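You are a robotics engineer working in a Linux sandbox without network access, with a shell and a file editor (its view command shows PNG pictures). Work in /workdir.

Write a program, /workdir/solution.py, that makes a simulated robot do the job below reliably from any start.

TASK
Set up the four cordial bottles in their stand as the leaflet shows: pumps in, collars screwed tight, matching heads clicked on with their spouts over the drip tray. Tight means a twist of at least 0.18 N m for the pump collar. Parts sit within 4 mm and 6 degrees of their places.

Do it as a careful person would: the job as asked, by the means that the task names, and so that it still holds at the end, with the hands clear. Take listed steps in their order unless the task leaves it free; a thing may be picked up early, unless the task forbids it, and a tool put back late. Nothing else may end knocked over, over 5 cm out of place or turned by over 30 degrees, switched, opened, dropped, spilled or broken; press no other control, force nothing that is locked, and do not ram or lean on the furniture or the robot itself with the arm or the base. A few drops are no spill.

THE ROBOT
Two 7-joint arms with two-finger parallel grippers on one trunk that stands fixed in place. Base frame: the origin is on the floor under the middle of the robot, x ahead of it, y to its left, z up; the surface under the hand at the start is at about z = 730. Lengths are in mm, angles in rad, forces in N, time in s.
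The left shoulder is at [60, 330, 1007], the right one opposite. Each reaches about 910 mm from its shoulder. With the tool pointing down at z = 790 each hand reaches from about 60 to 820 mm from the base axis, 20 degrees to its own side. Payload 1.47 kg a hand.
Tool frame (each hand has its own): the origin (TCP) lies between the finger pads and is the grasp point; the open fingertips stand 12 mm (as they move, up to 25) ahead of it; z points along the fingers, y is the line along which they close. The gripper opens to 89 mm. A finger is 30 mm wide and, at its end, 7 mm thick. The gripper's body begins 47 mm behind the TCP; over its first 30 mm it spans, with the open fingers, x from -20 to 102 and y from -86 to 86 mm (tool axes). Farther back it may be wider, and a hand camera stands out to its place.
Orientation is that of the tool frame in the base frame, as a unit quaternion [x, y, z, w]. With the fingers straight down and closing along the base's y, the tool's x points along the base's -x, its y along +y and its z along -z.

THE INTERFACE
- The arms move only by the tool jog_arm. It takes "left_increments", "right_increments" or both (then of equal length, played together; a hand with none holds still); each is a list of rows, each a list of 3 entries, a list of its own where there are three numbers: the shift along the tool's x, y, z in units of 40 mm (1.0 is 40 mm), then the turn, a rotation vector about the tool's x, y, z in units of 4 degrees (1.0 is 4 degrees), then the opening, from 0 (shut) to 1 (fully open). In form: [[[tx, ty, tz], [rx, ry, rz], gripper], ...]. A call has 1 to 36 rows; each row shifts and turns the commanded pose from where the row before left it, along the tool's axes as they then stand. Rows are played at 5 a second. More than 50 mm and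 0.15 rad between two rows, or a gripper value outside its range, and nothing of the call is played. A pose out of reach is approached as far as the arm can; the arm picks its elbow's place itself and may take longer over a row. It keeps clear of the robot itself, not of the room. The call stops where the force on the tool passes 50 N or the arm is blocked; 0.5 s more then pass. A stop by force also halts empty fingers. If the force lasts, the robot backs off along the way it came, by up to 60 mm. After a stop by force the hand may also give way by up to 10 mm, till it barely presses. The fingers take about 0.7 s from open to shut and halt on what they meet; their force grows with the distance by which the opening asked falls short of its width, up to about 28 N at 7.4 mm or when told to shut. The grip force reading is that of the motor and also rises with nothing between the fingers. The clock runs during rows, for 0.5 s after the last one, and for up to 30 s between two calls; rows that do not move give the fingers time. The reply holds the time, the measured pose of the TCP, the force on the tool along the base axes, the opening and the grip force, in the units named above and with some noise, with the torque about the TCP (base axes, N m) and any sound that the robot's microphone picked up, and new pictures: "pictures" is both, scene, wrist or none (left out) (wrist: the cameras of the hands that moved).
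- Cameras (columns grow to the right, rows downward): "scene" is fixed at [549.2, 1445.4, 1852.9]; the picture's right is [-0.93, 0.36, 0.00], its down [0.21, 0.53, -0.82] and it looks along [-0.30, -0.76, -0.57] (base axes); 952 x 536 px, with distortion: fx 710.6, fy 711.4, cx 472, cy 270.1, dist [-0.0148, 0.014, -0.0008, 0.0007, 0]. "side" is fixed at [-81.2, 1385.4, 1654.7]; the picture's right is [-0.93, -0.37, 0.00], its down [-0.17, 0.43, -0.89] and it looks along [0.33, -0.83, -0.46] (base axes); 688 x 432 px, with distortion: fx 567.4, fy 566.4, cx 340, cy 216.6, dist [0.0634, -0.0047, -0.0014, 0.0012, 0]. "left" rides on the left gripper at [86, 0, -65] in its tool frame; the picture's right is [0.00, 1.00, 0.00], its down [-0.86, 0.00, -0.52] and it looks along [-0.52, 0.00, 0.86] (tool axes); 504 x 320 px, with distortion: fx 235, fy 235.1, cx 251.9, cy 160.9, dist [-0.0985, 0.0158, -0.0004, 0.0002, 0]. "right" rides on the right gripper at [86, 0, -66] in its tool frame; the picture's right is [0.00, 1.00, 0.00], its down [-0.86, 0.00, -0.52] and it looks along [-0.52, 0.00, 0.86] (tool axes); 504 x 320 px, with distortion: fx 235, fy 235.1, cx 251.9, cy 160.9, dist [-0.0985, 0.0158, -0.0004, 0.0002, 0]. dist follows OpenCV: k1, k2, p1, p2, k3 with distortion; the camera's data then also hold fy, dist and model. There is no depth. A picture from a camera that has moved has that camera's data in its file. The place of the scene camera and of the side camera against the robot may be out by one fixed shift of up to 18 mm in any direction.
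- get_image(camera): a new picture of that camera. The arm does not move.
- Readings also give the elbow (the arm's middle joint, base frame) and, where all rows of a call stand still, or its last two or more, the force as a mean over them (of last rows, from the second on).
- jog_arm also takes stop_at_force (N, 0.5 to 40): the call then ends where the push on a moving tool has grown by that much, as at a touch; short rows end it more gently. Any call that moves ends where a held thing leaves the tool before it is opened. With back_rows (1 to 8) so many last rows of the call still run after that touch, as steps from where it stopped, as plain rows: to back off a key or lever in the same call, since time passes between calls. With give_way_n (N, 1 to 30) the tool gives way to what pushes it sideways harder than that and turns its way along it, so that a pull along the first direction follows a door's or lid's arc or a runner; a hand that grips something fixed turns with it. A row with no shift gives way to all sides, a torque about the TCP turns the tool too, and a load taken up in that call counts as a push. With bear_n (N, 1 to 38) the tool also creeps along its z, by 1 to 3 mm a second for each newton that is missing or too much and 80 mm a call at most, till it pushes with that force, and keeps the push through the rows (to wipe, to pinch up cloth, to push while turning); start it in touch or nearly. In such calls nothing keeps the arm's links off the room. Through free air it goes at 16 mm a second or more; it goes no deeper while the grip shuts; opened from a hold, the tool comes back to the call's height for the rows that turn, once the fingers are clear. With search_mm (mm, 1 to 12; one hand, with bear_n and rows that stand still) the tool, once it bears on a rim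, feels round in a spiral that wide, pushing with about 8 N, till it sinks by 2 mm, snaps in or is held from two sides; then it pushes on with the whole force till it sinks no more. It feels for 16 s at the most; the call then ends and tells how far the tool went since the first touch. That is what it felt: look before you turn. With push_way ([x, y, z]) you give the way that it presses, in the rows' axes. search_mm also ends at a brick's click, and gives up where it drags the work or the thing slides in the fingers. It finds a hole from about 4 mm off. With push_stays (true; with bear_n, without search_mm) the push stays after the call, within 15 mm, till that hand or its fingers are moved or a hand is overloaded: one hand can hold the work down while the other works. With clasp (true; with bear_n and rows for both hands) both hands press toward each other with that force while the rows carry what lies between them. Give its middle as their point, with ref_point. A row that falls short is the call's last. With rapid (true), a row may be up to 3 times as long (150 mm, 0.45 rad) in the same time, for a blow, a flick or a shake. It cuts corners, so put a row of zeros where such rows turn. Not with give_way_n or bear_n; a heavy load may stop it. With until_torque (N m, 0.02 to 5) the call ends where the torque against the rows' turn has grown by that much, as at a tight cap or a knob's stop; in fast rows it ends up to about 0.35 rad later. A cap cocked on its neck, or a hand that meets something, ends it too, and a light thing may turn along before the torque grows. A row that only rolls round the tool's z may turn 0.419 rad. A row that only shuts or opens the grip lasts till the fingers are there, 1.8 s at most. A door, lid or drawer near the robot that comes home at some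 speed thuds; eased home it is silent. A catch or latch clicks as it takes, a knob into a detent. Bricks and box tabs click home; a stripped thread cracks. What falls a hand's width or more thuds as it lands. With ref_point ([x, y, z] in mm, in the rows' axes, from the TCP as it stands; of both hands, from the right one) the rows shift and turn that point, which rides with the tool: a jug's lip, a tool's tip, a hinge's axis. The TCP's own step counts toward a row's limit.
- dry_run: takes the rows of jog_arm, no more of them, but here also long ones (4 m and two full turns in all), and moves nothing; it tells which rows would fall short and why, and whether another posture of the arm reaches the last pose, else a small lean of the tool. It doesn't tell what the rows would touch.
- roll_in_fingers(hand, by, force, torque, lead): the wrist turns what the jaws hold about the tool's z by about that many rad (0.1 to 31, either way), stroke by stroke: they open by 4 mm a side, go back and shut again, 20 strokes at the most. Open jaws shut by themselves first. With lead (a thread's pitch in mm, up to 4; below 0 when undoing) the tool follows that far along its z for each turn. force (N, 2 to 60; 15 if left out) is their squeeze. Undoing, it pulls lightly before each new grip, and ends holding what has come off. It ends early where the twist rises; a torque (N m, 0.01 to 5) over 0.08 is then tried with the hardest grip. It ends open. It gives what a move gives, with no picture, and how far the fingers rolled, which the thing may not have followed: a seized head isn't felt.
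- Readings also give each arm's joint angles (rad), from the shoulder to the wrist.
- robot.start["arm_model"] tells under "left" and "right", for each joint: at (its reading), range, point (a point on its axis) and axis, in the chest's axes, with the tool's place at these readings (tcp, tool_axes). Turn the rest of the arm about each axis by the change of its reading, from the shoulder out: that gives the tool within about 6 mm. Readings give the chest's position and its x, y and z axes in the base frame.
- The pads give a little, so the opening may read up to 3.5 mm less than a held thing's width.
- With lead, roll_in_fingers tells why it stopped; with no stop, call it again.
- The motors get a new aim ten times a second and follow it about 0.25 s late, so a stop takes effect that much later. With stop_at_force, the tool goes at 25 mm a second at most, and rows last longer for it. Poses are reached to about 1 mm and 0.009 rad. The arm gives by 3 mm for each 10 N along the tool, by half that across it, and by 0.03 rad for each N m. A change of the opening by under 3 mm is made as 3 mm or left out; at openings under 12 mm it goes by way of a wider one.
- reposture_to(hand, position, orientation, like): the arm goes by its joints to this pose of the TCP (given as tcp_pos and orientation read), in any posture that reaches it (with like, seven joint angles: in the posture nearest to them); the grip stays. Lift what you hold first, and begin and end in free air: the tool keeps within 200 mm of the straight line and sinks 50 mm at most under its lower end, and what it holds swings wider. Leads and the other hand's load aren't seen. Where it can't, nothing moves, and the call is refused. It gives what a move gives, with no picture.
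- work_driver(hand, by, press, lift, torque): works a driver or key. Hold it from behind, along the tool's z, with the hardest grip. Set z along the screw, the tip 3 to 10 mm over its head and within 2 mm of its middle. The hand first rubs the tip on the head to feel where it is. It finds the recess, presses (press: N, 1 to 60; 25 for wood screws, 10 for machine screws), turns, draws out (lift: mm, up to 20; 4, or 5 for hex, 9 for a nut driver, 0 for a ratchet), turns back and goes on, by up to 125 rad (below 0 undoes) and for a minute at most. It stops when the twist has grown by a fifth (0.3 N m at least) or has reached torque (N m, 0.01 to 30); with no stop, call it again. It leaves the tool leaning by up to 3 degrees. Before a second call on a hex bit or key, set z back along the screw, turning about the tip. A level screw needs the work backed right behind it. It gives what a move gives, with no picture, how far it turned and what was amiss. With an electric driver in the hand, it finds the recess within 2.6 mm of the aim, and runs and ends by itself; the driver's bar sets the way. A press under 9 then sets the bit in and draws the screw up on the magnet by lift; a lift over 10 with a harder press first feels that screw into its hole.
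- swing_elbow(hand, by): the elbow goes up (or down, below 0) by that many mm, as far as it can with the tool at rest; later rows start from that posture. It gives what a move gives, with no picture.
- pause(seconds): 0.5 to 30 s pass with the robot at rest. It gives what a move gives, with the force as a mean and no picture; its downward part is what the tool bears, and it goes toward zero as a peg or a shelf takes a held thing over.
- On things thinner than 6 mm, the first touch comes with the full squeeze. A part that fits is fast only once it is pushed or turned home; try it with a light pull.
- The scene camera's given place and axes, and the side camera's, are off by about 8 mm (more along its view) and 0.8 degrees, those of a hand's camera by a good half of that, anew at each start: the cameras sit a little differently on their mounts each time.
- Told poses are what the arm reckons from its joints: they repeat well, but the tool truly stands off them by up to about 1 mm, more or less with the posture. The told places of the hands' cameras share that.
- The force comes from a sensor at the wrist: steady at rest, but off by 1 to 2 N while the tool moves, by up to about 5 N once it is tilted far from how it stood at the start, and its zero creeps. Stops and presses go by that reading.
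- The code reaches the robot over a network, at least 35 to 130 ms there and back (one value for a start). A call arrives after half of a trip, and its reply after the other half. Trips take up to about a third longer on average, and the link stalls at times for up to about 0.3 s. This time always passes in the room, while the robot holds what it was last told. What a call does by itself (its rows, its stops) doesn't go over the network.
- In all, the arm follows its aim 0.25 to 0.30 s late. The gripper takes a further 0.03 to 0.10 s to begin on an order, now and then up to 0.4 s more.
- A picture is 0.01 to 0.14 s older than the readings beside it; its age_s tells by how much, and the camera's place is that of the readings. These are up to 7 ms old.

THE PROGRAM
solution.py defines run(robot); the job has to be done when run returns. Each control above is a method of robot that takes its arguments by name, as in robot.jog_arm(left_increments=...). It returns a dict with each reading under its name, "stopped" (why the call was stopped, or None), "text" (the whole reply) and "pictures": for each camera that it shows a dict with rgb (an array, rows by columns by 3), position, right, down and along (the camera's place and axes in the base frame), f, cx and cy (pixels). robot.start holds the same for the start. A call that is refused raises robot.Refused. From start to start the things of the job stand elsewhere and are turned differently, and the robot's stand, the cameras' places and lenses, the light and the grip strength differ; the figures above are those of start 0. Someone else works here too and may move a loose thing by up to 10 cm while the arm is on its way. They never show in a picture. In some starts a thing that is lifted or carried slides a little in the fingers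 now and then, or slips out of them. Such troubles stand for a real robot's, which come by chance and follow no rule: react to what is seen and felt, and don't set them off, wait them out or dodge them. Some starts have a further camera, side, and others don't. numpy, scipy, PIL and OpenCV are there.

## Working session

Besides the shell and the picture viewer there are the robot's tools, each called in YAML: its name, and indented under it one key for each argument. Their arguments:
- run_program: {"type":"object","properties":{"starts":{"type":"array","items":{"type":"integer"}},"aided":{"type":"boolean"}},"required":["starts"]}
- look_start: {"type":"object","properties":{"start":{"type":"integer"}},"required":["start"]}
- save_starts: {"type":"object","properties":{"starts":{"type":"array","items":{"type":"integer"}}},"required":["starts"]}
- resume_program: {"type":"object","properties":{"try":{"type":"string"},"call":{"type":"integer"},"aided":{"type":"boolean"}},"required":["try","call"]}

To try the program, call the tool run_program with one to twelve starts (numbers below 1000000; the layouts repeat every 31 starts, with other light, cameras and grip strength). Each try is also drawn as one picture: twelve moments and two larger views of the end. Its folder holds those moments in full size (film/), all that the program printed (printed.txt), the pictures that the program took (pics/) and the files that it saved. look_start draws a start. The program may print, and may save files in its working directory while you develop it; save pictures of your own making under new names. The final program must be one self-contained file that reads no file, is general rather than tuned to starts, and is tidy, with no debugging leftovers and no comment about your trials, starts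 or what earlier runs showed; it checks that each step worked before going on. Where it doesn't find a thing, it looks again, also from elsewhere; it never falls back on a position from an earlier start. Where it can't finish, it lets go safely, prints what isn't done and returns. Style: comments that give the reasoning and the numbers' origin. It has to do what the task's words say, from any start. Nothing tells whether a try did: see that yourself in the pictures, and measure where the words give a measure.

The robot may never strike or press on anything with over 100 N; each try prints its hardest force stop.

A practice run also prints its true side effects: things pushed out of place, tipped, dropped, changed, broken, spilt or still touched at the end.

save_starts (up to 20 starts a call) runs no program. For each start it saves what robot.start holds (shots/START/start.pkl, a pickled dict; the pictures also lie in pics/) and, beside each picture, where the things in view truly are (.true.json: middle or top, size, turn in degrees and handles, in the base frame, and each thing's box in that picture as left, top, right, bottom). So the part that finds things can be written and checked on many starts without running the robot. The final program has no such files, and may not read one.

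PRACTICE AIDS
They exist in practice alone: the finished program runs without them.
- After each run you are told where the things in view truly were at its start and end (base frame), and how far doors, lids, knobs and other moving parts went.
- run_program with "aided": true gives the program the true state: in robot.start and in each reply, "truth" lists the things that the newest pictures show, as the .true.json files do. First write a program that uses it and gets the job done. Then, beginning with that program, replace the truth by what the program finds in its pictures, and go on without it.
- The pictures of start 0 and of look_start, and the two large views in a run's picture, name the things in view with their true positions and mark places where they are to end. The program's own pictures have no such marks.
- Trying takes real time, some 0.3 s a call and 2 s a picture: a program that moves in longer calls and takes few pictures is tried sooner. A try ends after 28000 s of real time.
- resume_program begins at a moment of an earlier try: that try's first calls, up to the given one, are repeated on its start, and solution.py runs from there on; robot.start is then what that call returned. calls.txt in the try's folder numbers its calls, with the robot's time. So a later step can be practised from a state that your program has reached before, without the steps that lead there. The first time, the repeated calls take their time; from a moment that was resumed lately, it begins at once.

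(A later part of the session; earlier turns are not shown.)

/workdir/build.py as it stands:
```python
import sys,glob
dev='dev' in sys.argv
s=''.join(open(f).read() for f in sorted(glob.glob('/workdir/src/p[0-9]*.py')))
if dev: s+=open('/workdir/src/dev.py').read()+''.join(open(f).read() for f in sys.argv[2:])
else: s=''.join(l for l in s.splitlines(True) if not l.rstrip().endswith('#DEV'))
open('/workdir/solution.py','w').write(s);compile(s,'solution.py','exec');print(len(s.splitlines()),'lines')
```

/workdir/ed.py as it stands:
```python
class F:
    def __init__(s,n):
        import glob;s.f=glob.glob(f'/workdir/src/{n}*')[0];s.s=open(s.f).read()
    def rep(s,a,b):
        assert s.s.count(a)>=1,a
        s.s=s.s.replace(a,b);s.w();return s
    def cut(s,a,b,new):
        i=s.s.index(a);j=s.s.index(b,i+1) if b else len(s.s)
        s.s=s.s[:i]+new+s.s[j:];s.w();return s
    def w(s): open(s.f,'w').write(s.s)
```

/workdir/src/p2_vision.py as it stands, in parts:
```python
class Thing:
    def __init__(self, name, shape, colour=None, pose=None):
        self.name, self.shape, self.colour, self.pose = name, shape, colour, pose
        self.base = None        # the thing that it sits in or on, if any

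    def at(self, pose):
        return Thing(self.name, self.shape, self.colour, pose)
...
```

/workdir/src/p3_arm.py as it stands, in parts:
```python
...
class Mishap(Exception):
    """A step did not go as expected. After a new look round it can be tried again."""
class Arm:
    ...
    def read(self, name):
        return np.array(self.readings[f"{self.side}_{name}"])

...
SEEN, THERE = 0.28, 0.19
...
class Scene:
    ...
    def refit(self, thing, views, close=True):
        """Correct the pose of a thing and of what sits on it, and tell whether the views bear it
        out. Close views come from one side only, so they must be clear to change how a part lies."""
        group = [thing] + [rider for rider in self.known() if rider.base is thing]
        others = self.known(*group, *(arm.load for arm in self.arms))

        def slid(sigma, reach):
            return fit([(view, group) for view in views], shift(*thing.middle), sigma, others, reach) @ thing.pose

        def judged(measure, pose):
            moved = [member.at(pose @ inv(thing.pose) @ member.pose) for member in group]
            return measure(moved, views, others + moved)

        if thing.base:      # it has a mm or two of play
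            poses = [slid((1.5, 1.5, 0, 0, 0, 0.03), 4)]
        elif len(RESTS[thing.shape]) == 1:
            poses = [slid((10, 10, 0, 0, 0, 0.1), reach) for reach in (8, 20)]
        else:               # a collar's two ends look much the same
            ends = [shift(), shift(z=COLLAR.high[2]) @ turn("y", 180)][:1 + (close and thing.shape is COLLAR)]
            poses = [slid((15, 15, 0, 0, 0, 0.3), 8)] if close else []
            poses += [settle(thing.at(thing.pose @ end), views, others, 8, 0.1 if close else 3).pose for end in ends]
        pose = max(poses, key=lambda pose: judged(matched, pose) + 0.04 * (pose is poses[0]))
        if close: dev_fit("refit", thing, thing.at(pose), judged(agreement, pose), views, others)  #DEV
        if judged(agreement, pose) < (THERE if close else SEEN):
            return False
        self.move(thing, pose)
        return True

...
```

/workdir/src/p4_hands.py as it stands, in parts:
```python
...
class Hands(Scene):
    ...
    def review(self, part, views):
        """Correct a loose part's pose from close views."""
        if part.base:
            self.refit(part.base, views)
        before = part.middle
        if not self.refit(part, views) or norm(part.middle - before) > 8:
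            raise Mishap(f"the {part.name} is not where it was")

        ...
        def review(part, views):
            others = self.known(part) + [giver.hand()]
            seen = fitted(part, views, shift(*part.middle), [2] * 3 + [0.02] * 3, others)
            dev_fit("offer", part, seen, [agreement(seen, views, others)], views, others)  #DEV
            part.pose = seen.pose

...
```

```bash
cd /workdir && cat src/p5_job.py; cat src/dev.py; cat kin.py
```

```text
# ---------------------------------------------------------------- the job

HEIGHT = {BOTTLE: 0, PUMP: 20, COLLAR: 128, HEAD: 171.5}    # of each foot, over the bottle's
ENTERED = {BOTTLE: 20, PUMP: 20, COLLAR: 6, HEAD: 8}        # caught on a rim, a part stands higher than that
TURNS, PITCH, THREAD = 4 * np.pi, 3, 6      # a collar's travel: two turns of 3 mm
TIGHT = 0.25        # N m: the 0.18 asked for, with a margin of twice the sensor's noise
SQUARE = 4          # degrees: the 6 allowed, less what the pictures may be off by
ROUNDS = 25         # how often the job is taken up again before it is given up


class Job(Hands):
    def __init__(self, robot):
        super().__init__(robot)
        self.pockets = {}                                   # colour: x along the stand
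        self.order = []                                     # the colours, as they are taken in each step
        self.home = {}                                      # where the stand and the rack stood at first
        self.stacks = {colour: [] for colour in COLOURS}    # the parts fitted so far
        self.turned = collections.Counter()                 # rad, for each colour's collar
        self.tight, self.clicked = set(), set()             # colours

    def read_labels(self, views):
        """Each pocket has its cordial's colour on a label above the tray. Where the labels
        show too poorly to say otherwise, the leaflet's order holds."""
        votes = 0.1 * np.eye(4)
        for view, (number, x) in itertools.product(views, enumerate(POCKET_X)):
            points = apply(self.stand.pose, np.array(
                [(x + along, -12, z) for along in range(-24, 25, 6) for z in range(32, 49, 4)]))
            if apply(inv(self.stand.pose), view.eye[None])[0, 1] < -100:
                pixels = view.project(points)[None]
                seen = sample(view.clear, pixels) * ~self.hidden(view.eye, points, self.known(self.stand))
                votes[number] += [np.mean(seen * sample(view.mask(colour), pixels)) for colour in COLOURS]
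        log("labels", votes.round(2).tolist())  #DEV
        order = max(itertools.permutations(range(4)), key=lambda order: votes[range(4), order].sum())
        self.pockets = {COLOURS[colour]: x for colour, x in zip(order, POCKET_X)}

    def seat(self, shape, colour):
        """Where a part belongs: on the axis of the two below it, and square with the stand."""
        pose = self.stand.pose @ shift(self.pockets[colour], POCKET_Y, POCKET_FLOOR)
        below = [part for part in self.stacks[colour] if HEIGHT[part.shape] < HEIGHT[shape]][-2:]
        if below:
            pose[:3, 3] = np.mean([part.pose[:3, 3] - HEIGHT[part.shape] * UP for part in below], 0)
        return raised(pose, HEIGHT[shape] + THREAD * (shape is COLLAR and colour not in self.tight))

    def next_parts(self, colour):
        """The parts that could go into this pocket next."""
        parts = ([self.bottles[colour]], self.pumps, self.collars, [self.heads[colour]], [])
        return [part for part in parts[len(self.stacks[colour])] if part.base is not self.stand]

    def sight(self, colour, views):
        """Correct the poses of the stand and of what is in this pocket from close views. The
        parts start from the middles of their pockets each time, so that no errors add up."""
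        for pocket, stack in self.stacks.items():
            for part in stack:
                part.pose = shift(*(self.seat(BOTTLE, pocket) - part.pose)[:2, 3]) @ part.pose
        if not self.refit(self.stand, views):
            raise Mishap("the stand is not where it was")
        for part in self.stacks[colour][-2:]:
            self.refit(part, views)

    def adopt(self, part, colour, views, close=True):
        """Count a part as fitted if the views show it in its seat."""
        seat, top, others = self.seat(part.shape, colour), (0, 0, part.shape.high[2], 1), self.known(part)
        guesses = [fitted(part.at(pose), views, shift(*(pose @ top)[:3]), (2, 2, 0.3, 0.01, 0.01, 0.05), others)
                   for pose in (seat, part.pose) if pose is not None]
        seen = max(guesses, key=lambda guess: matched(guess, views, others))
        dev_fit("confirm", part.at(seat), seen, agreement(seen, views, others), views, others)  #DEV
        if agreement(seen, views, others) < (THERE if close else SEEN) or norm((seen.pose - seat) @ top) > 6:
            return False
        part.pose = shift(*(seen.pose @ top)[:2], seat[2, 3]) @ turn("z", yaw_of(seen.pose))
        part.base = self.stand
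        self.stacks[colour].append(part)
        return True

    def take_stock(self, things, views):
        """Also look into the stand: a part may have fallen out of its seat, or into it."""
        super().take_stock(things, views)
        for colour in self.pockets:
            for part in self.stacks[colour][-1:]:
                fast = colour in {COLLAR: self.tight, HEAD: self.clicked}.get(part.shape, ())
                if not self.refit(part, views) and not fast:
                    part.pose = part.base = None
                    self.find(self.stacks[colour].pop(), views)
            for part in self.next_parts(colour):
                near = part.pose is None or norm((part.pose - self.seat(part.shape, colour))[:3, 3]) < 25
                if near and not self.holder(part) and self.adopt(part, colour, views, close=False):
                    break

    def draw_stand_near(self):
        """Screwing needs an upright hand, which reaches 685 from its shoulder at the collars' height.
        A stand too far off is drawn nearer, by less than the 50 mm and 30 degrees allowed."""
        shoulders = np.array([arm.pivots[0, :2] for arm in self.arms])
        pockets = np.array([(x, POCKET_Y, 0) for x in POCKET_X])

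        def beyond(pose):
            return norm(apply(pose, pockets)[:, None, :2] - shoulders).min(1).max() - 685

        if beyond(self.stand.pose) > 0 and not any(self.stacks.values()):
            options = [(10 * max(beyond(pose) + 8, 0) + far + abs(spin), pose)
                       for far in (20, 30, 40) for spin in range(-20, 21, 10) for way in ring(far, 0)
                       for pose in [self.home[self.stand] @ shift(*way) @ turn("z", spin)]
                       if self.gaps(apply(pose, STAND.skin)[None], self.known(self.stand))[0] > 8]
            if options:
                self.slide(self.stand, min(options, key=lambda option: option[0])[1])

    def draw_rack_near(self, wanted):
        """A hand has to lean over the rack to get at a part behind it, which it can't far off.
        The rack's mat is then drawn 38 mm nearer. It is 280 wide and ends 260 before the rack,
        near the table's edge, so parts on the table there are moved first."""
        home = self.home[self.rack] @ turn("z", 180 * (self.home[self.rack][0, 1] < 0))
        goal = shift(*(raised(home, -38, home[:3, 1]) - self.rack.pose)[:2, 3]) @ self.rack.pose
        if norm((goal - self.rack.pose)[:2, 3]) < 10 or (abs(inv(home) @ wanted.pose)[:2, 3] > (200, 80)).any():
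            raise Mishap(f"no hand can get at the {wanted.name}")
        for part in self.known(self.stand, self.rack, self.leaflet):
            local = apply(inv(home) @ part.pose, part.shape.skin)
            if part.lowest < MAT - 3 and ((abs(local[:, 0]) < 145) & (local[:, 1] < -230) & (local[:, 2] < 6)).any():
                spots = list(self.spots)
                self.pick(part, None)
                self.spots = spots
                self.set_down(self.holder(part), None)
        self.spots = [spot for spot in self.spots if abs(apply(inv(home), spot[None])[0, 0]) > 170]
        self.slide(self.rack, goal)
        if self.rack.pose is None or norm((goal - self.rack.pose)[:2, 3]) > 10:
            raise Mishap("the rack could not be drawn nearer")

    def install(self, part, colour):
        """Fetch a part, set it into its seat, and see that it stays there."""
        stance = self.fetch(part, self.seat(part.shape, colour))
        arm, stack, depth = stance.arm, self.stacks[colour], DEPTH[part.shape]
        spin = inv(self.seat(part.shape, colour)) @ stance.tool @ arm.hold
        self.clicked.discard(colour)
        self.turned[colour] = 0

        def tool(height):
            return raised(self.seat(part.shape, colour) @ spin @ inv(arm.hold), height)

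        def entered():
            return arm.pose[2, 3] < tool(ENTERED[part.shape])[2, 3]

        self.park(self.other_arm(arm))
        mouth = self.seat(part.shape, colour)[:3, 3] + (depth - 20 * (len(stack) > 1)) * UP
        for attempt in range(3):
            # The part hides its seat at the last, so the first look is from the side.
            views = [self.look_at(arm, mouth, stance.tool, [self.stand] + stack, attempt > 0)]
            self.sight(colour, views)
            self.travel(arm, tool(depth + 25))
            for _ in range(3):
                arm.jog(tool(depth + 14))
                views.append(self.view(arm))
                self.sight(colour, views)
                if norm((arm.pose - tool(depth + 14))[:3, 3]) < 3:
                    break
            arm.jog(tool(depth + 4), stop_at_force=TOUCH)
            weight = arm.read("force")
            arm.jog(tool(-6), stop_at_force=TOUCH)
            log("  down: left %.1f" % (arm.pose - tool(0))[2, 3], "lateral", (arm.pose - tool(0))[:2, 3].round(1))  #DEV
            if part.shape is HEAD:
                if self.click(arm, tool(0), weight, entered()):
                    self.clicked.add(colour)
                    break
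                self.view(arm)      # the head may have slid up in the fingers
            elif not entered():
                arm.jog(tool(-6), stop_at_force=TOUCH)      # it may only have rubbed
                if attempt and not entered():
                    arm.jog(arm.pose, bear_n=8, search_mm=5, push_way=(-arm.pose[2, :3]).tolist())
            if entered():
                break
            arm.jog(raised(arm.pose, (tool(depth + 25) - arm.pose)[2, 3]))
        else:
            self.set_down(arm, self.seat(part.shape, colour))       # for a fresh hold
            raise Mishap(f"the {part.name} does not go into its seat")
        self.ease_off(arm, weight)
        self.let_go(arm)
        if not self.adopt(part, colour, [self.view(arm)]):
            raise Mishap(f"the {part.name} did not stay in its seat")

    def click(self, arm, seated, weight, on_stem):
        """Press a head down its stem till it snaps, which takes up to some 35 N; the first
        4 mm go with under half of that. The arm bends aside by 0.1 mm for each N, so each
        step also steers it back over the stem."""
        first = arm.pose[2, 3]
        for _ in range(40):
            reply = arm.jog(shift(*0.6 * (seated - arm.pose)[:2, 3], -1.5) @ arm.pose)
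            snapped = "snap" in reply["text"] or "click" in reply["text"]
            push, height = norm(arm.read("force") - weight), arm.pose[2, 3]
            on_stem |= height < first - 1.5
            if snapped or reply["stopped"] or push > (43 if on_stem else 19) or height < seated[2, 3] - 5:
                break
        self.ease_off(arm, weight)
        return snapped

    @staticmethod
    def ease_off(arm, weight):
        """Take the push off before letting go, or the hand would spring down."""
        pressed = arm.pose
        for _ in range(5):
            push = (arm.read("force") - weight)[2]
            if push < 4:
                break
            arm.jog(shift(*(pressed - arm.pose)[:2, 3], min(push / 2.5, 5)) @ arm.pose)

    def stand_over(self, colour, grasps):
        """Bring an open hand 14 mm short of its hold on the top part in a pocket, looking
        twice on the way. Gives the arm and the tool's pose for that hold."""
        part = self.stacks[colour][-1]
        stances = [self.stance(arm, grasp, part, part.pose, 38) for arm in self.arms for grasp in grasps]
        stance = cheapest(s._replace(cost=s.cost + s.grasp.cost + norm((s.tool - s.arm.pose)[:3, 3]) / 50)
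                          for s in stances if s.arm)
        if not stance.arm:
            raise Mishap(f"no hand can stand over the {colour} bottle")
        arm, on_part, views = stance.arm, inv(part.pose) @ stance.tool, []
        self.park(self.other_arm(arm))
        arm.grasp = stance.grasp
        arm.grip(stance.grasp.width + GAPE)
        self.travel(arm, raised(stance.tool, 38))
        for height in (26, 14):
            views.append(self.view(arm))
            self.sight(colour, views)
            if arm.jog(raised(part.pose @ on_part, height), stop_at_force=TOUCH)["stopped"]:
                raise Mishap(f"the fingers met something over the {colour} bottle")
        return arm, part.pose @ on_part

    def tighten(self, colour):
        """The collar runs free for two turns and then comes tight within 0.1 rad. At 0.35 N m or
        so the whole stand would turn, so the last of the way is gone slowly and with a push
        that holds the stand down. A collar that binds early is cocked, and is turned back."""
        collar = self.stacks[colour][2]
        arm, tool = self.stand_over(colour, grasps(COLLAR)[:1])
        sunk = THREAD * min(self.turned[colour] / TURNS, 1)
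        if arm.jog(raised(tool, -sunk), stop_at_force=TOUCH)["stopped"]:
            raise Mishap("the fingers met something on their way to a collar")

        def twist(by, pace, torque):
            start = arm.pose
            stopped = arm.jog(start @ from_step([0, 0, PITCH * by / (2 * np.pi), 0, 0, by]), pace,
                              until_torque=torque)["stopped"]
            self.turned[colour] += to_step(inv(start) @ arm.pose)[5]
            return "torque" in (stopped or "")

        if (free := TURNS - 0.8 - self.turned[colour]) > 1:
            self.turned[colour] += arm.call("roll_in_fingers", hand=arm.side, by=free, force=20,
                                            torque=0.07, lead=PITCH)["fingers rolled"]
        for _ in range(8):
            joints = arm.read("joint angles")
            joints[6] = -0.8 * np.sign(arm.axes[6] @ arm.tool[:3, 2])   # the wrist has room for a stroke
            arm.jog(arm.pose @ turn("z", yaw_of(inv(arm.pose) @ arm.forward(joints[None])[0][0])))
            arm.grip(0)
            if twist(1.4, 0.04, 0.08):
                if self.turned[colour] < TURNS - 3:
                    arm.call("roll_in_fingers", hand=arm.side, by=-1 - self.turned.pop(colour), force=28, lead=-PITCH)
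                    break
                weight = arm.read("force")
                arm.jog(raised(arm.pose, -3))
                if twist(0.25, 0.01, TIGHT):
                    collar.pose = raised(collar.pose, -THREAD)
                    self.tight.add(colour)
                self.ease_off(arm, weight)
                break
            arm.grip(arm.grasp.width + GAPE)
        self.let_go(arm)
        if colour not in self.tight:
            raise Mishap(f"the {colour} bottle's collar did not come tight")
        self.sight(colour, [self.view(arm)])

    def press_home(self, colour):
        """For a head that slides in the grip before it clicks: press it with the shut fingertips."""
        arm, tool = self.stand_over(colour, grasps(HEAD)[:2])
        seated = shift(*self.seat(HEAD, colour)[:3, 3] - tool[:3, 3]) @ raised(tool, HEAD.high[2] + tip_of(0))
        arm.jog(raised(seated, 18))
        arm.grip(0)
        weight = arm.read("force")
        arm.jog(seated, stop_at_force=TOUCH)
        # A head that stays down on its stem under the full push has clicked unheard.
        if self.click(arm, seated, weight, True) or arm.pose[2, 3] < seated[2, 3] + 4:
            self.clicked.add(colour)
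        arm.jog(raised(seated, 40))
        if colour not in self.clicked:
            raise Mishap(f"the {colour} head does not click")

    def askew(self, colour):
        """By how many degrees a head's spout is off being square to the tray."""
        return wrap(yaw_of(self.heads[colour].pose) - yaw_of(self.stand.pose))

    def aim_spout(self, colour):
        head = self.heads[colour]
        arm, tool = self.stand_over(colour, grasps(HEAD)[:12])
        if arm.jog(tool, stop_at_force=TOUCH)["stopped"]:
            raise Mishap(f"the fingers met something on their way to the {head.name}")
        arm.grip(0)
        arm.jog(head.pose @ turn("z", -self.askew(colour)) @ inv(head.pose) @ arm.pose, 0.04, until_torque=0.12)
        head.pose = head.pose @ turn("z", yaw_of(arm.pose @ inv(tool)))
        self.let_go(arm)
        self.sight(colour, [self.view(arm)])
        if abs(self.askew(colour)) > SQUARE:
            raise Mishap(f"the {head.name}'s spout does not stay square to the tray")

    def put(self, colour):
        """Fit the next part; of parts that are all alike, the one in hand or the easiest."""
        parts = self.next_parts(colour)
        loose = [part for part in parts if self.holder(part)] or [part for part in parts if part.pose is not None]
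        if not loose:
            raise Mishap(f"no {parts[0].name} is to be seen")
        best, cost = loose[0], np.inf
        for arm in self.arms:
            if arm.load not in (None, best):
                self.set_down(arm, None, [arm.load.lay])
        if not self.holder(best):
            for part in loose:
                plan = self.plan(part, part.pose, self.seat(part.shape, colour), limit=cost)
                if plan.arm:
                    best, cost = part, plan.cost
            if cost == np.inf:
                return self.draw_rack_near(best)
        return self.install(best, colour)

    def steps_left(self):
        """What is still to do, in the leaflet's order: the way to do it, the colour, and what is amiss."""
        for level, kind in enumerate(("bottle", "pump", "collar", "head")):
            for colour in self.order or COLOURS:
                fitted_in = len(self.stacks[colour]) > level
                if not fitted_in:
                    yield self.put, colour, f"the {kind} is not in place"
                if kind == "collar" and colour not in self.tight:
                    yield self.tighten, colour, "the collar is not tight"
                if kind == "head" and colour not in self.clicked:
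                    yield self.press_home, colour, "the head is not clicked on"
                if kind == "head" and fitted_in and abs(self.askew(colour)) > SQUARE:
                    yield self.aim_spout, colour, "the spout is askew"

    def look_round(self):
        for arm in self.arms:
            if not arm.load and arm.opening == 0 and arm.width > EMPTY:     # stopped with a hand on the work
                self.let_go(arm)
        views = self.survey()
        if self.stand.pose is None or self.rack.pose is None:
            raise Mishap("the stand or the pump rack is not to be seen")
        if not self.pockets:
            self.read_labels(views)
            self.home = {thing: thing.pose for thing in (self.stand, self.rack)}
            # The pockets farthest from the small parts come first, while there is most choice.
            self.order = sorted(COLOURS, key=lambda c: -norm(self.seat(BOTTLE, c)[:3, 3] - self.arms[1].pivots[0]))
        if not any(arm.load for arm in self.arms):
            self.draw_stand_near()

    def work(self):
        """Each round begins with a look at everything. The job is done when that shows
        nothing left to do; the hands are then high up and clear."""
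        for _ in range(ROUNDS):
            colour = None
            try:
                self.look_round()
                if not any(self.steps_left()):
                    return
                while any(self.steps_left()):
                    step, colour, _ = next(self.steps_left())
                    step(colour)
            except Mishap as mishap:
                print(f"Looking round again: {mishap}.")
                log("MISHAP", mishap)  #DEV
                if colour and not any(arm.load for arm in self.arms):   # the others may clear the way
                    self.order.remove(colour)
                    self.order.append(colour)

    def leave(self):
        """Set down what is still held, take the hands clear and tell what is not done."""
        for arm in self.arms:
            try:
                if arm.load:
                    self.set_down(arm, None, [arm.load.lay])
                self.park(arm)
            except Mishap as mishap:
                print(f"The {arm.side} hand stays where it is: {mishap}.")
        for _, colour, fault in self.steps_left():
            print(f"Not done at the {colour} bottle: {fault}.")


def run(robot):
    job = Job(robot)
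    try:
        job.work()
    finally:
        job.leave()


# ================= DEV ONLY
import pickle, time, traceback
_LOG = open("log.txt", "w"); _S = {"n": 0, "pic": 0, "t": 0.0, "truth": None, "job": None}
np.set_printoptions(suppress=True, linewidth=200, legacy="1.25")
def log(*a):
    print("[%d %.0fs]" % (_S["n"], _S["t"]), *a, file=_LOG, flush=True)
def ps(p):
    return "None" if p is None else "(%.1f %.1f %.1f y%.1f t%.1f)" % (*p[:3, 3], yaw_of(p), tilt_of(p))
def st(p):
    s = to_step(p); return "[%.1f %.1f %.1f | %.1f %.1f %.1f]" % (*s[:3], *np.degrees(s[3:]))
def terr(thing):
    names = {STAND: "bottle stand", BOTTLE: "cordial bottle", PUMP: "pump", COLLAR: "pump collar", HEAD: "pump head"}
    T = [t for t in _S["truth"] or [] if t["name"] == names.get(thing.shape)]
    if not T: return ""
    c = apply(thing.pose, np.array([(0, -22.5 * (thing.shape is HEAD), thing.shape.high[2] / 2)]))[0]
    t = min(T, key=lambda t: norm(c - t["centre"]))
    return "ERR %s tilt %d" % ((c - t["centre"]).round(1), t["tilt"]) if norm(c - t["centre"]) < 40 else "ERR far"
def overlay(v, t, others, size=300):
    pts = outline(t, v, others)[0]
    px = v.project(pts if len(pts) > 5 else apply(t.pose, t.shape.points)); lo, hi = px.min(0), px.max(0)
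    s = min(max(hi - lo) * 1.15 + 24, 600); c0 = (lo + hi) / 2 - s / 2; k = size / s
    im = cv2.warpAffine(np.clip(v.rgb[:, :, ::-1], 0, 1) ** 0.75, np.array([[k, 0, -k * c0[0]], [0, k, -k * c0[1]]]), (size, size), flags=cv2.INTER_CUBIC)
    im = np.uint8(np.clip(im, 0, 1) * 255)
    for q in (v.project(pts) - c0) * k:
        cv2.circle(im, tuple(np.int32(np.clip(q, -1e4, 1e4) * 16).tolist()), 8, (255, 0, 255), -1, cv2.LINE_AA, 4)
    return im
def dev_fit(tag, part, g, scores, views, others):
    _S["pic"] += 1
    log("  %s#%d %s" % (tag, _S["pic"], part.name), ps(g.pose), "d", (g.middle - part.middle).round(1), "agr", np.round(scores, 2), terr(g))
    cv2.imwrite("o%03d.jpg" % _S["pic"], overlay(views[-1], g, others))
def dev_hold(arm, view, part, best, others):
    _S["pic"] += 1
    log("  hold#%d %s" % (_S["pic"], part.name), "change", st(inv(part.pose @ arm.grasp.frame) @ best.pose @ arm.grasp.frame),
        "vs nominal", st(inv(arm.pose @ inv(arm.grasp.pose) @ arm.grasp.frame) @ best.pose @ arm.grasp.frame), "agr %.2f" % agreement(best, [view], others), terr(best))
    cv2.imwrite("o%03d.jpg" % _S["pic"], overlay(view, best, others))
_call = Arm.call
def _dcall(self, control, **k):
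    r = _call(self, control, **k); _S["n"] += 1; _S["t"] = r["time"]
    if r.get("truth"): _S["truth"] = r["truth"]
    if r.get("pictures"):
        P = dict(r["pictures"][self.side]); P["rgb"] = cv2.imencode(".png", np.asarray(P["rgb"], np.uint8))[1]; J = _S["job"]
        pickle.dump(dict(P=P, side=self.side, pose=self.pose, w=self.width, mount=self.mount, gain=self.gain, truth=r.get("truth"),
                         things=[t.pose for t in J.things], load=J.things.index(self.load) if self.load else None,
                         grasp=tuple(self.grasp) if self.grasp else None), open("s%04d.pkl" % _S["n"], "wb"))
    ex = [l for l in r["text"].split("\n") if not l.startswith(("left_", "right_", "chest", "time", "head pan", "truth", "left joints", "right joints"))]
    opts = {a: b for a, b in k.items() if a in ("stop_at_force", "bear_n", "search_mm", "by")}
    print("[%d %.0fs]      ." % (_S["n"], _S["t"]), self.side[0], control[:4], opts or "", ps(self.pose @ DOWN), "w", self.width, "F", self.read("force"), "T", self.read("ft_torque"), " | ".join(ex)[:260], file=_LOG, flush=True)
    return r
Arm.call = _dcall
def _wrap(cls, name, before=None, after=None):
    f = getattr(cls, name)
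    def g(self, *a, **k):
        if before: log(name.upper(), before(self, *a, **k))
        r = f(self, *a, **k)
        if after: after(self, r, *a)
        return r
    setattr(cls, name, g)
def _stance(s):
    return "none" if not s.arm else "%s cost %.1f grasp %.1f foot %d tool %s way %s" % (s.arm.side, s.cost, s.grasp.cost, s.grasp.by_foot, ps(s.tool @ DOWN), s.way.round(2))
def _stock(self, views):
    for t in self.things:
        log("   stock", t.name, ps(t.pose), "" if t.pose is None else "agr %.2f %s" % (agreement(t, views, self.known(t)), terr(t)))
_wrap(Scene, "survey", None, _stock)
_wrap(Hands, "take", lambda s, p, stance, r: p.name + " " + _stance(stance))
_wrap(Hands, "fetch", None, lambda s, r, *a: log("PLACE", _stance(r)))
for _n in ("set_down", "hand_over", "slide"): _wrap(Hands, _n, lambda *a: "")
_wrap(Job, "install", lambda s, p, c: "%s -> %s cpu %.0f" % (p.name, c, time.process_time()))
_wrap(Job, "tighten", lambda s, c: c)
_init = Job.__init__
def _dinit(self, robot):
    _S["job"] = self; _init(self, robot)
Job.__init__ = _dinit
_run = run
def run(robot):
    try:
        _run(robot)
    except Exception:
        log(traceback.format_exc()); print(traceback.format_exc()[-400:])
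    log("END cpu %.0f" % time.process_time())
# kinematic dry run of the planner on true layouts: kin.py starts...
exec(open('/workdir/ld.py').read().split('if __name__')[0])
import types
from lay import truth
VERB='-v' in sys.argv
def log(*a):
    if VERB or a[0]=='MISHAP': OUT.append(' '.join(map(str,a)))
class Fake:
    class Refused(Exception): pass
    def __init__(s,n): s.start=pickle.load(open(f'shots/{n%31}/start.pkl','rb'));s.n=0;s.w=0
    def st(s,a,pose,j=None):
        if j is None:
            J_,ok=a.solve([pose],0);j=J_[0]
            if not ok[0]: OUT.append('JOG out of reach '+ps(pose@DOWN))
        s.n+=1
        return {a.side+'_tcp_pos':pose[:3,3],a.side+'_orientation':Rotation.from_matrix(pose[:3,:3]).as_quat(),a.side+'_joint angles':j,'stopped':None,'text':'snap'}
    def reposture_to(s,hand,position,orientation,like):
        p=shift(*position);p[:3,:3]=Rotation.from_quat(orientation).as_matrix();return s.st(s.J.arms[hand=='right'],p,np.array(like))
    def jog_arm(s,**k):
        a=s.J.arms['right_increments' in k];p=a.pose
        for t,r,g in k[a.side+'_increments']: p=p@from_step(np.r_[40*np.array(t),np.radians(4*np.array(r))])
        if a.load and k.get('stop_at_force')==TOUCH/2: p=raised(p,3)
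        elif a.load and k.get('stop_at_force')==TOUCH:
            lo=TABLE+POCKET_FLOOR+HEIGHT[a.load.shape]+6*(a.load.shape is COLLAR);p=raised(p,max(0,lo-(p@a.hold)[2,3]))
        R=s.st(a,p);R[a.side+'_gripper_width']=g*89 if g else (a.grasp.width if a.load else s.w);return R
    def roll_in_fingers(s,hand,**k):
        a=s.J.arms[hand=='right'];return dict(s.st(a,raised(a.pose,-6)),stopped='torque asked for',**{'fingers rolled':12.6})
def setup(n):
    R=Fake(n);J=Job(R);R.J=J
    for a in J.arms: a.mount=NOM
    T=true_things(truth(n));K=pickle.load(open(f'v/known{n}.pkl','rb')) if os.path.exists(f'v/known{n}.pkl') else None
    for i,t in enumerate(J.things):
        if K: t.pose=K[i]
        else:
            c=[x for x in T if x.shape is t.shape and x.colour==t.colour]
            if c: t.pose=c[0].pose;T.remove(c[0])
        if t.shape is PUMP: t.base=J.rack
        if t.shape is COLLAR and t.pose[2,2]<-.9: t.pose=t.pose@shift(z=19)@turn('y',180)
    def survey():
        J.park(J.arms[1])
        for a in J.arms:
            for l in LOOKOUTS[a.side]: J.travel(a,tool_at(*l))
        return []
    J.survey=survey;J.view=lambda a:None;J.refit=lambda *a,**k:True
    tk=J.take
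    def take(part,st,rev):
        R.w=st.grasp.width;OUT.append('%s%s:%s%.0f'%(part.colour[0] if part.shape in(BOTTLE,HEAD) else '',part.name.split()[-1][0].upper(),st.arm.side[0],st.cost)+(' '+ps(st.tool@DOWN) if VERB else ''));return tk(part,st,lambda *a:0)
    J.take=take
    for nm in ('set_down','hand_over','slide'):
        def w(*a,f=getattr(J,nm),nm=nm): OUT.append(nm);return f(*a)
        setattr(J,nm,w)
    return J,R
fitted=lambda t,*a,**k:t
agreement=lambda *a:1
print_=print
def print(*a): pass
if __name__=='__main__':
  for n in [int(a) for a in sys.argv[1:] if a!='-v']:
    OUT=[];t0=time.time();J,R=setup(n)
    try: J.work()
    except Mishap as e: OUT.append('CRASH %s'%e)
    print_(n,'%.0fs'%(time.time()-t0),R.n,('\n' if VERB else ' ').join(OUT),flush=True)
```

```bash
cd /workdir && cat > e1.py <<'EOF'
from ed import F
F('p2').rep('''        self.base = None        # the thing that it sits in or on, if any
''','''        self.base = None        # the thing that it sits in or on, if any
        self.lay = None         # the pose that it was last picked up from
''')
F('p3').rep('''        if judged(agreement, pose) < (THERE if close else SEEN):
''','''        if judged(agreement, pose) < (THERE if close and thing is not self.stand else SEEN):
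''')
F('p5').rep('''        if not self.refit(self.stand, views):
            raise Mishap("the stand is not where it was")
''','''        self.review(self.stand, views)
''')
s=open('kin.py').read()
s=s.replace("J.view=lambda a:None","J.view=lambda *a:None").replace("agreement=lambda *a:1","agreement=matched=lambda *a:1").replace("'fingers rolled':12.6","'fingers rolled':11.8")
s=s.replace("(a.grasp.width if a.load else s.w);return R","(a.grasp.width if a.load else s.w);R['stopped']='torque' if 'until_torque' in k else None;return R")
open('kin.py','w').write(s)
EOF
python3 e1.py && python3 build.py dev && cat ld.py | head -60 && (timeout 500 python3 kin.py 0 3 & timeout 500 python3 kin.py 10 9; wait)
```

```text
1793 lines
# offline access to dev-run shots
import os;os.environ["OMP_NUM_THREADS"]=os.environ["OPENBLAS_NUM_THREADS"]="1"
import pickle,glob,time,sys
exec(open('/workdir/dv.py').read().replace('p[12]*','p[1-9]*'))
np.set_printoptions(suppress=True, linewidth=200, legacy="1.25")
def log(*a): print(*a)
def dev_fit(*a): pass
def dev_hold(*a): pass
def blank():
    return [Thing("stand", STAND, "brown"), Thing("pump rack", RACK, "edge"),Thing("leaflet", LEAFLET, "white")]+[Thing(c+" bottle",BOTTLE,c) for c in COLS]+[Thing("pump",PUMP,"white") for c in COLS]+[Thing(c+" head",HEAD,c) for c in COLS]+[Thing("collar",COLLAR,"black") for c in COLS]
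def shot(run,n,load=True):
    d=glob.glob(f'/workdir/runs/{run}')[0];D=pickle.load(open(f'{d}/s{n:04d}.pkl','rb'))
    if D['mount'] is None:
        for f in sorted(glob.glob(d+'/s0*.pkl')):
            E=pickle.load(open(f,'rb'))
            if E['side']==D['side'] and E['mount'] is not None: D['mount'],D['gain']=E['mount'],E['gain'];break
    P=D['P'];P['rgb']=cv2.imdecode(P['rgb'],1);T=blank()
    for t,p in zip(T,D['things']): t.pose=p
    hand=Thing('hand',hand_shape(round(D['w'])),None,D['pose'])
    v=View(P,D['pose']@D['mount'],[hand]+([T[D['load']]] if load and D['load'] is not None else []),D['gain'])
    v.D=D;v.T=T;v.true=true_things(D['truth']) if D['truth'] else [];v.n=n;v.hand=hand
    return v
def shots(run): return [int(f[-8:-4]) for f in sorted(glob.glob(glob.glob(f'/workdir/runs/{run}')[0]+'/s[0-9]*.pkl'))]
def ps(p): return "None" if p is None else "(%.1f %.1f %.1f y%.1f t%.1f)" % (*p[:3, 3], yaw_of(p), tilt_of(p))
if __name__=='__main__':
    # ld.py run k [t|b|n] n n n
    ims=[]
    for n in sys.argv[4:]:
        v=shot(sys.argv[1],int(n));ims.append(draw(v,{'t':v.true,'b':[t for t in v.T if t.pose is not None],'n':[]}[sys.argv[3]],float(sys.argv[2])))
    mont(ims,'/workdir/v/a.png',2 if len(ims)<5 else 3,1,sys.argv[4:])
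10 52s 401 slide S:l0 tB:l0 gB:l1 rB:l0 yB:l4 P:r15 P:r15 P:r11 P:r11 C:r17 C:r13 C:r19 rH:l0 set_down slide R:r0 C:r18 tH:r7 gH:r3 rH:l4 yH:r1
9 49s 336 tB:l0 gB:l0 rB:r22 yB:l0 P:r11 P:r9 P:r9 P:r9 C:r10 C:l10 C:r13 C:l14 tH:l0 gH:r19 rH:l0 yH:r0Traceback (most recent call last):
  File "/workdir/kin.py", line 59, in <module>
    OUT=[];t0=time.time();J,R=setup(n)
                              ~~~~~^^^
  File "/workdir/kin.py", line 38, in setup
    if t.shape is COLLAR and t.pose[2,2]<-.9: t.pose=t.pose@shift(z=19)@turn('y',180)
                             ~~~~~~^^^^^
TypeError: tuple indices must be integers or slices, not tuple
```

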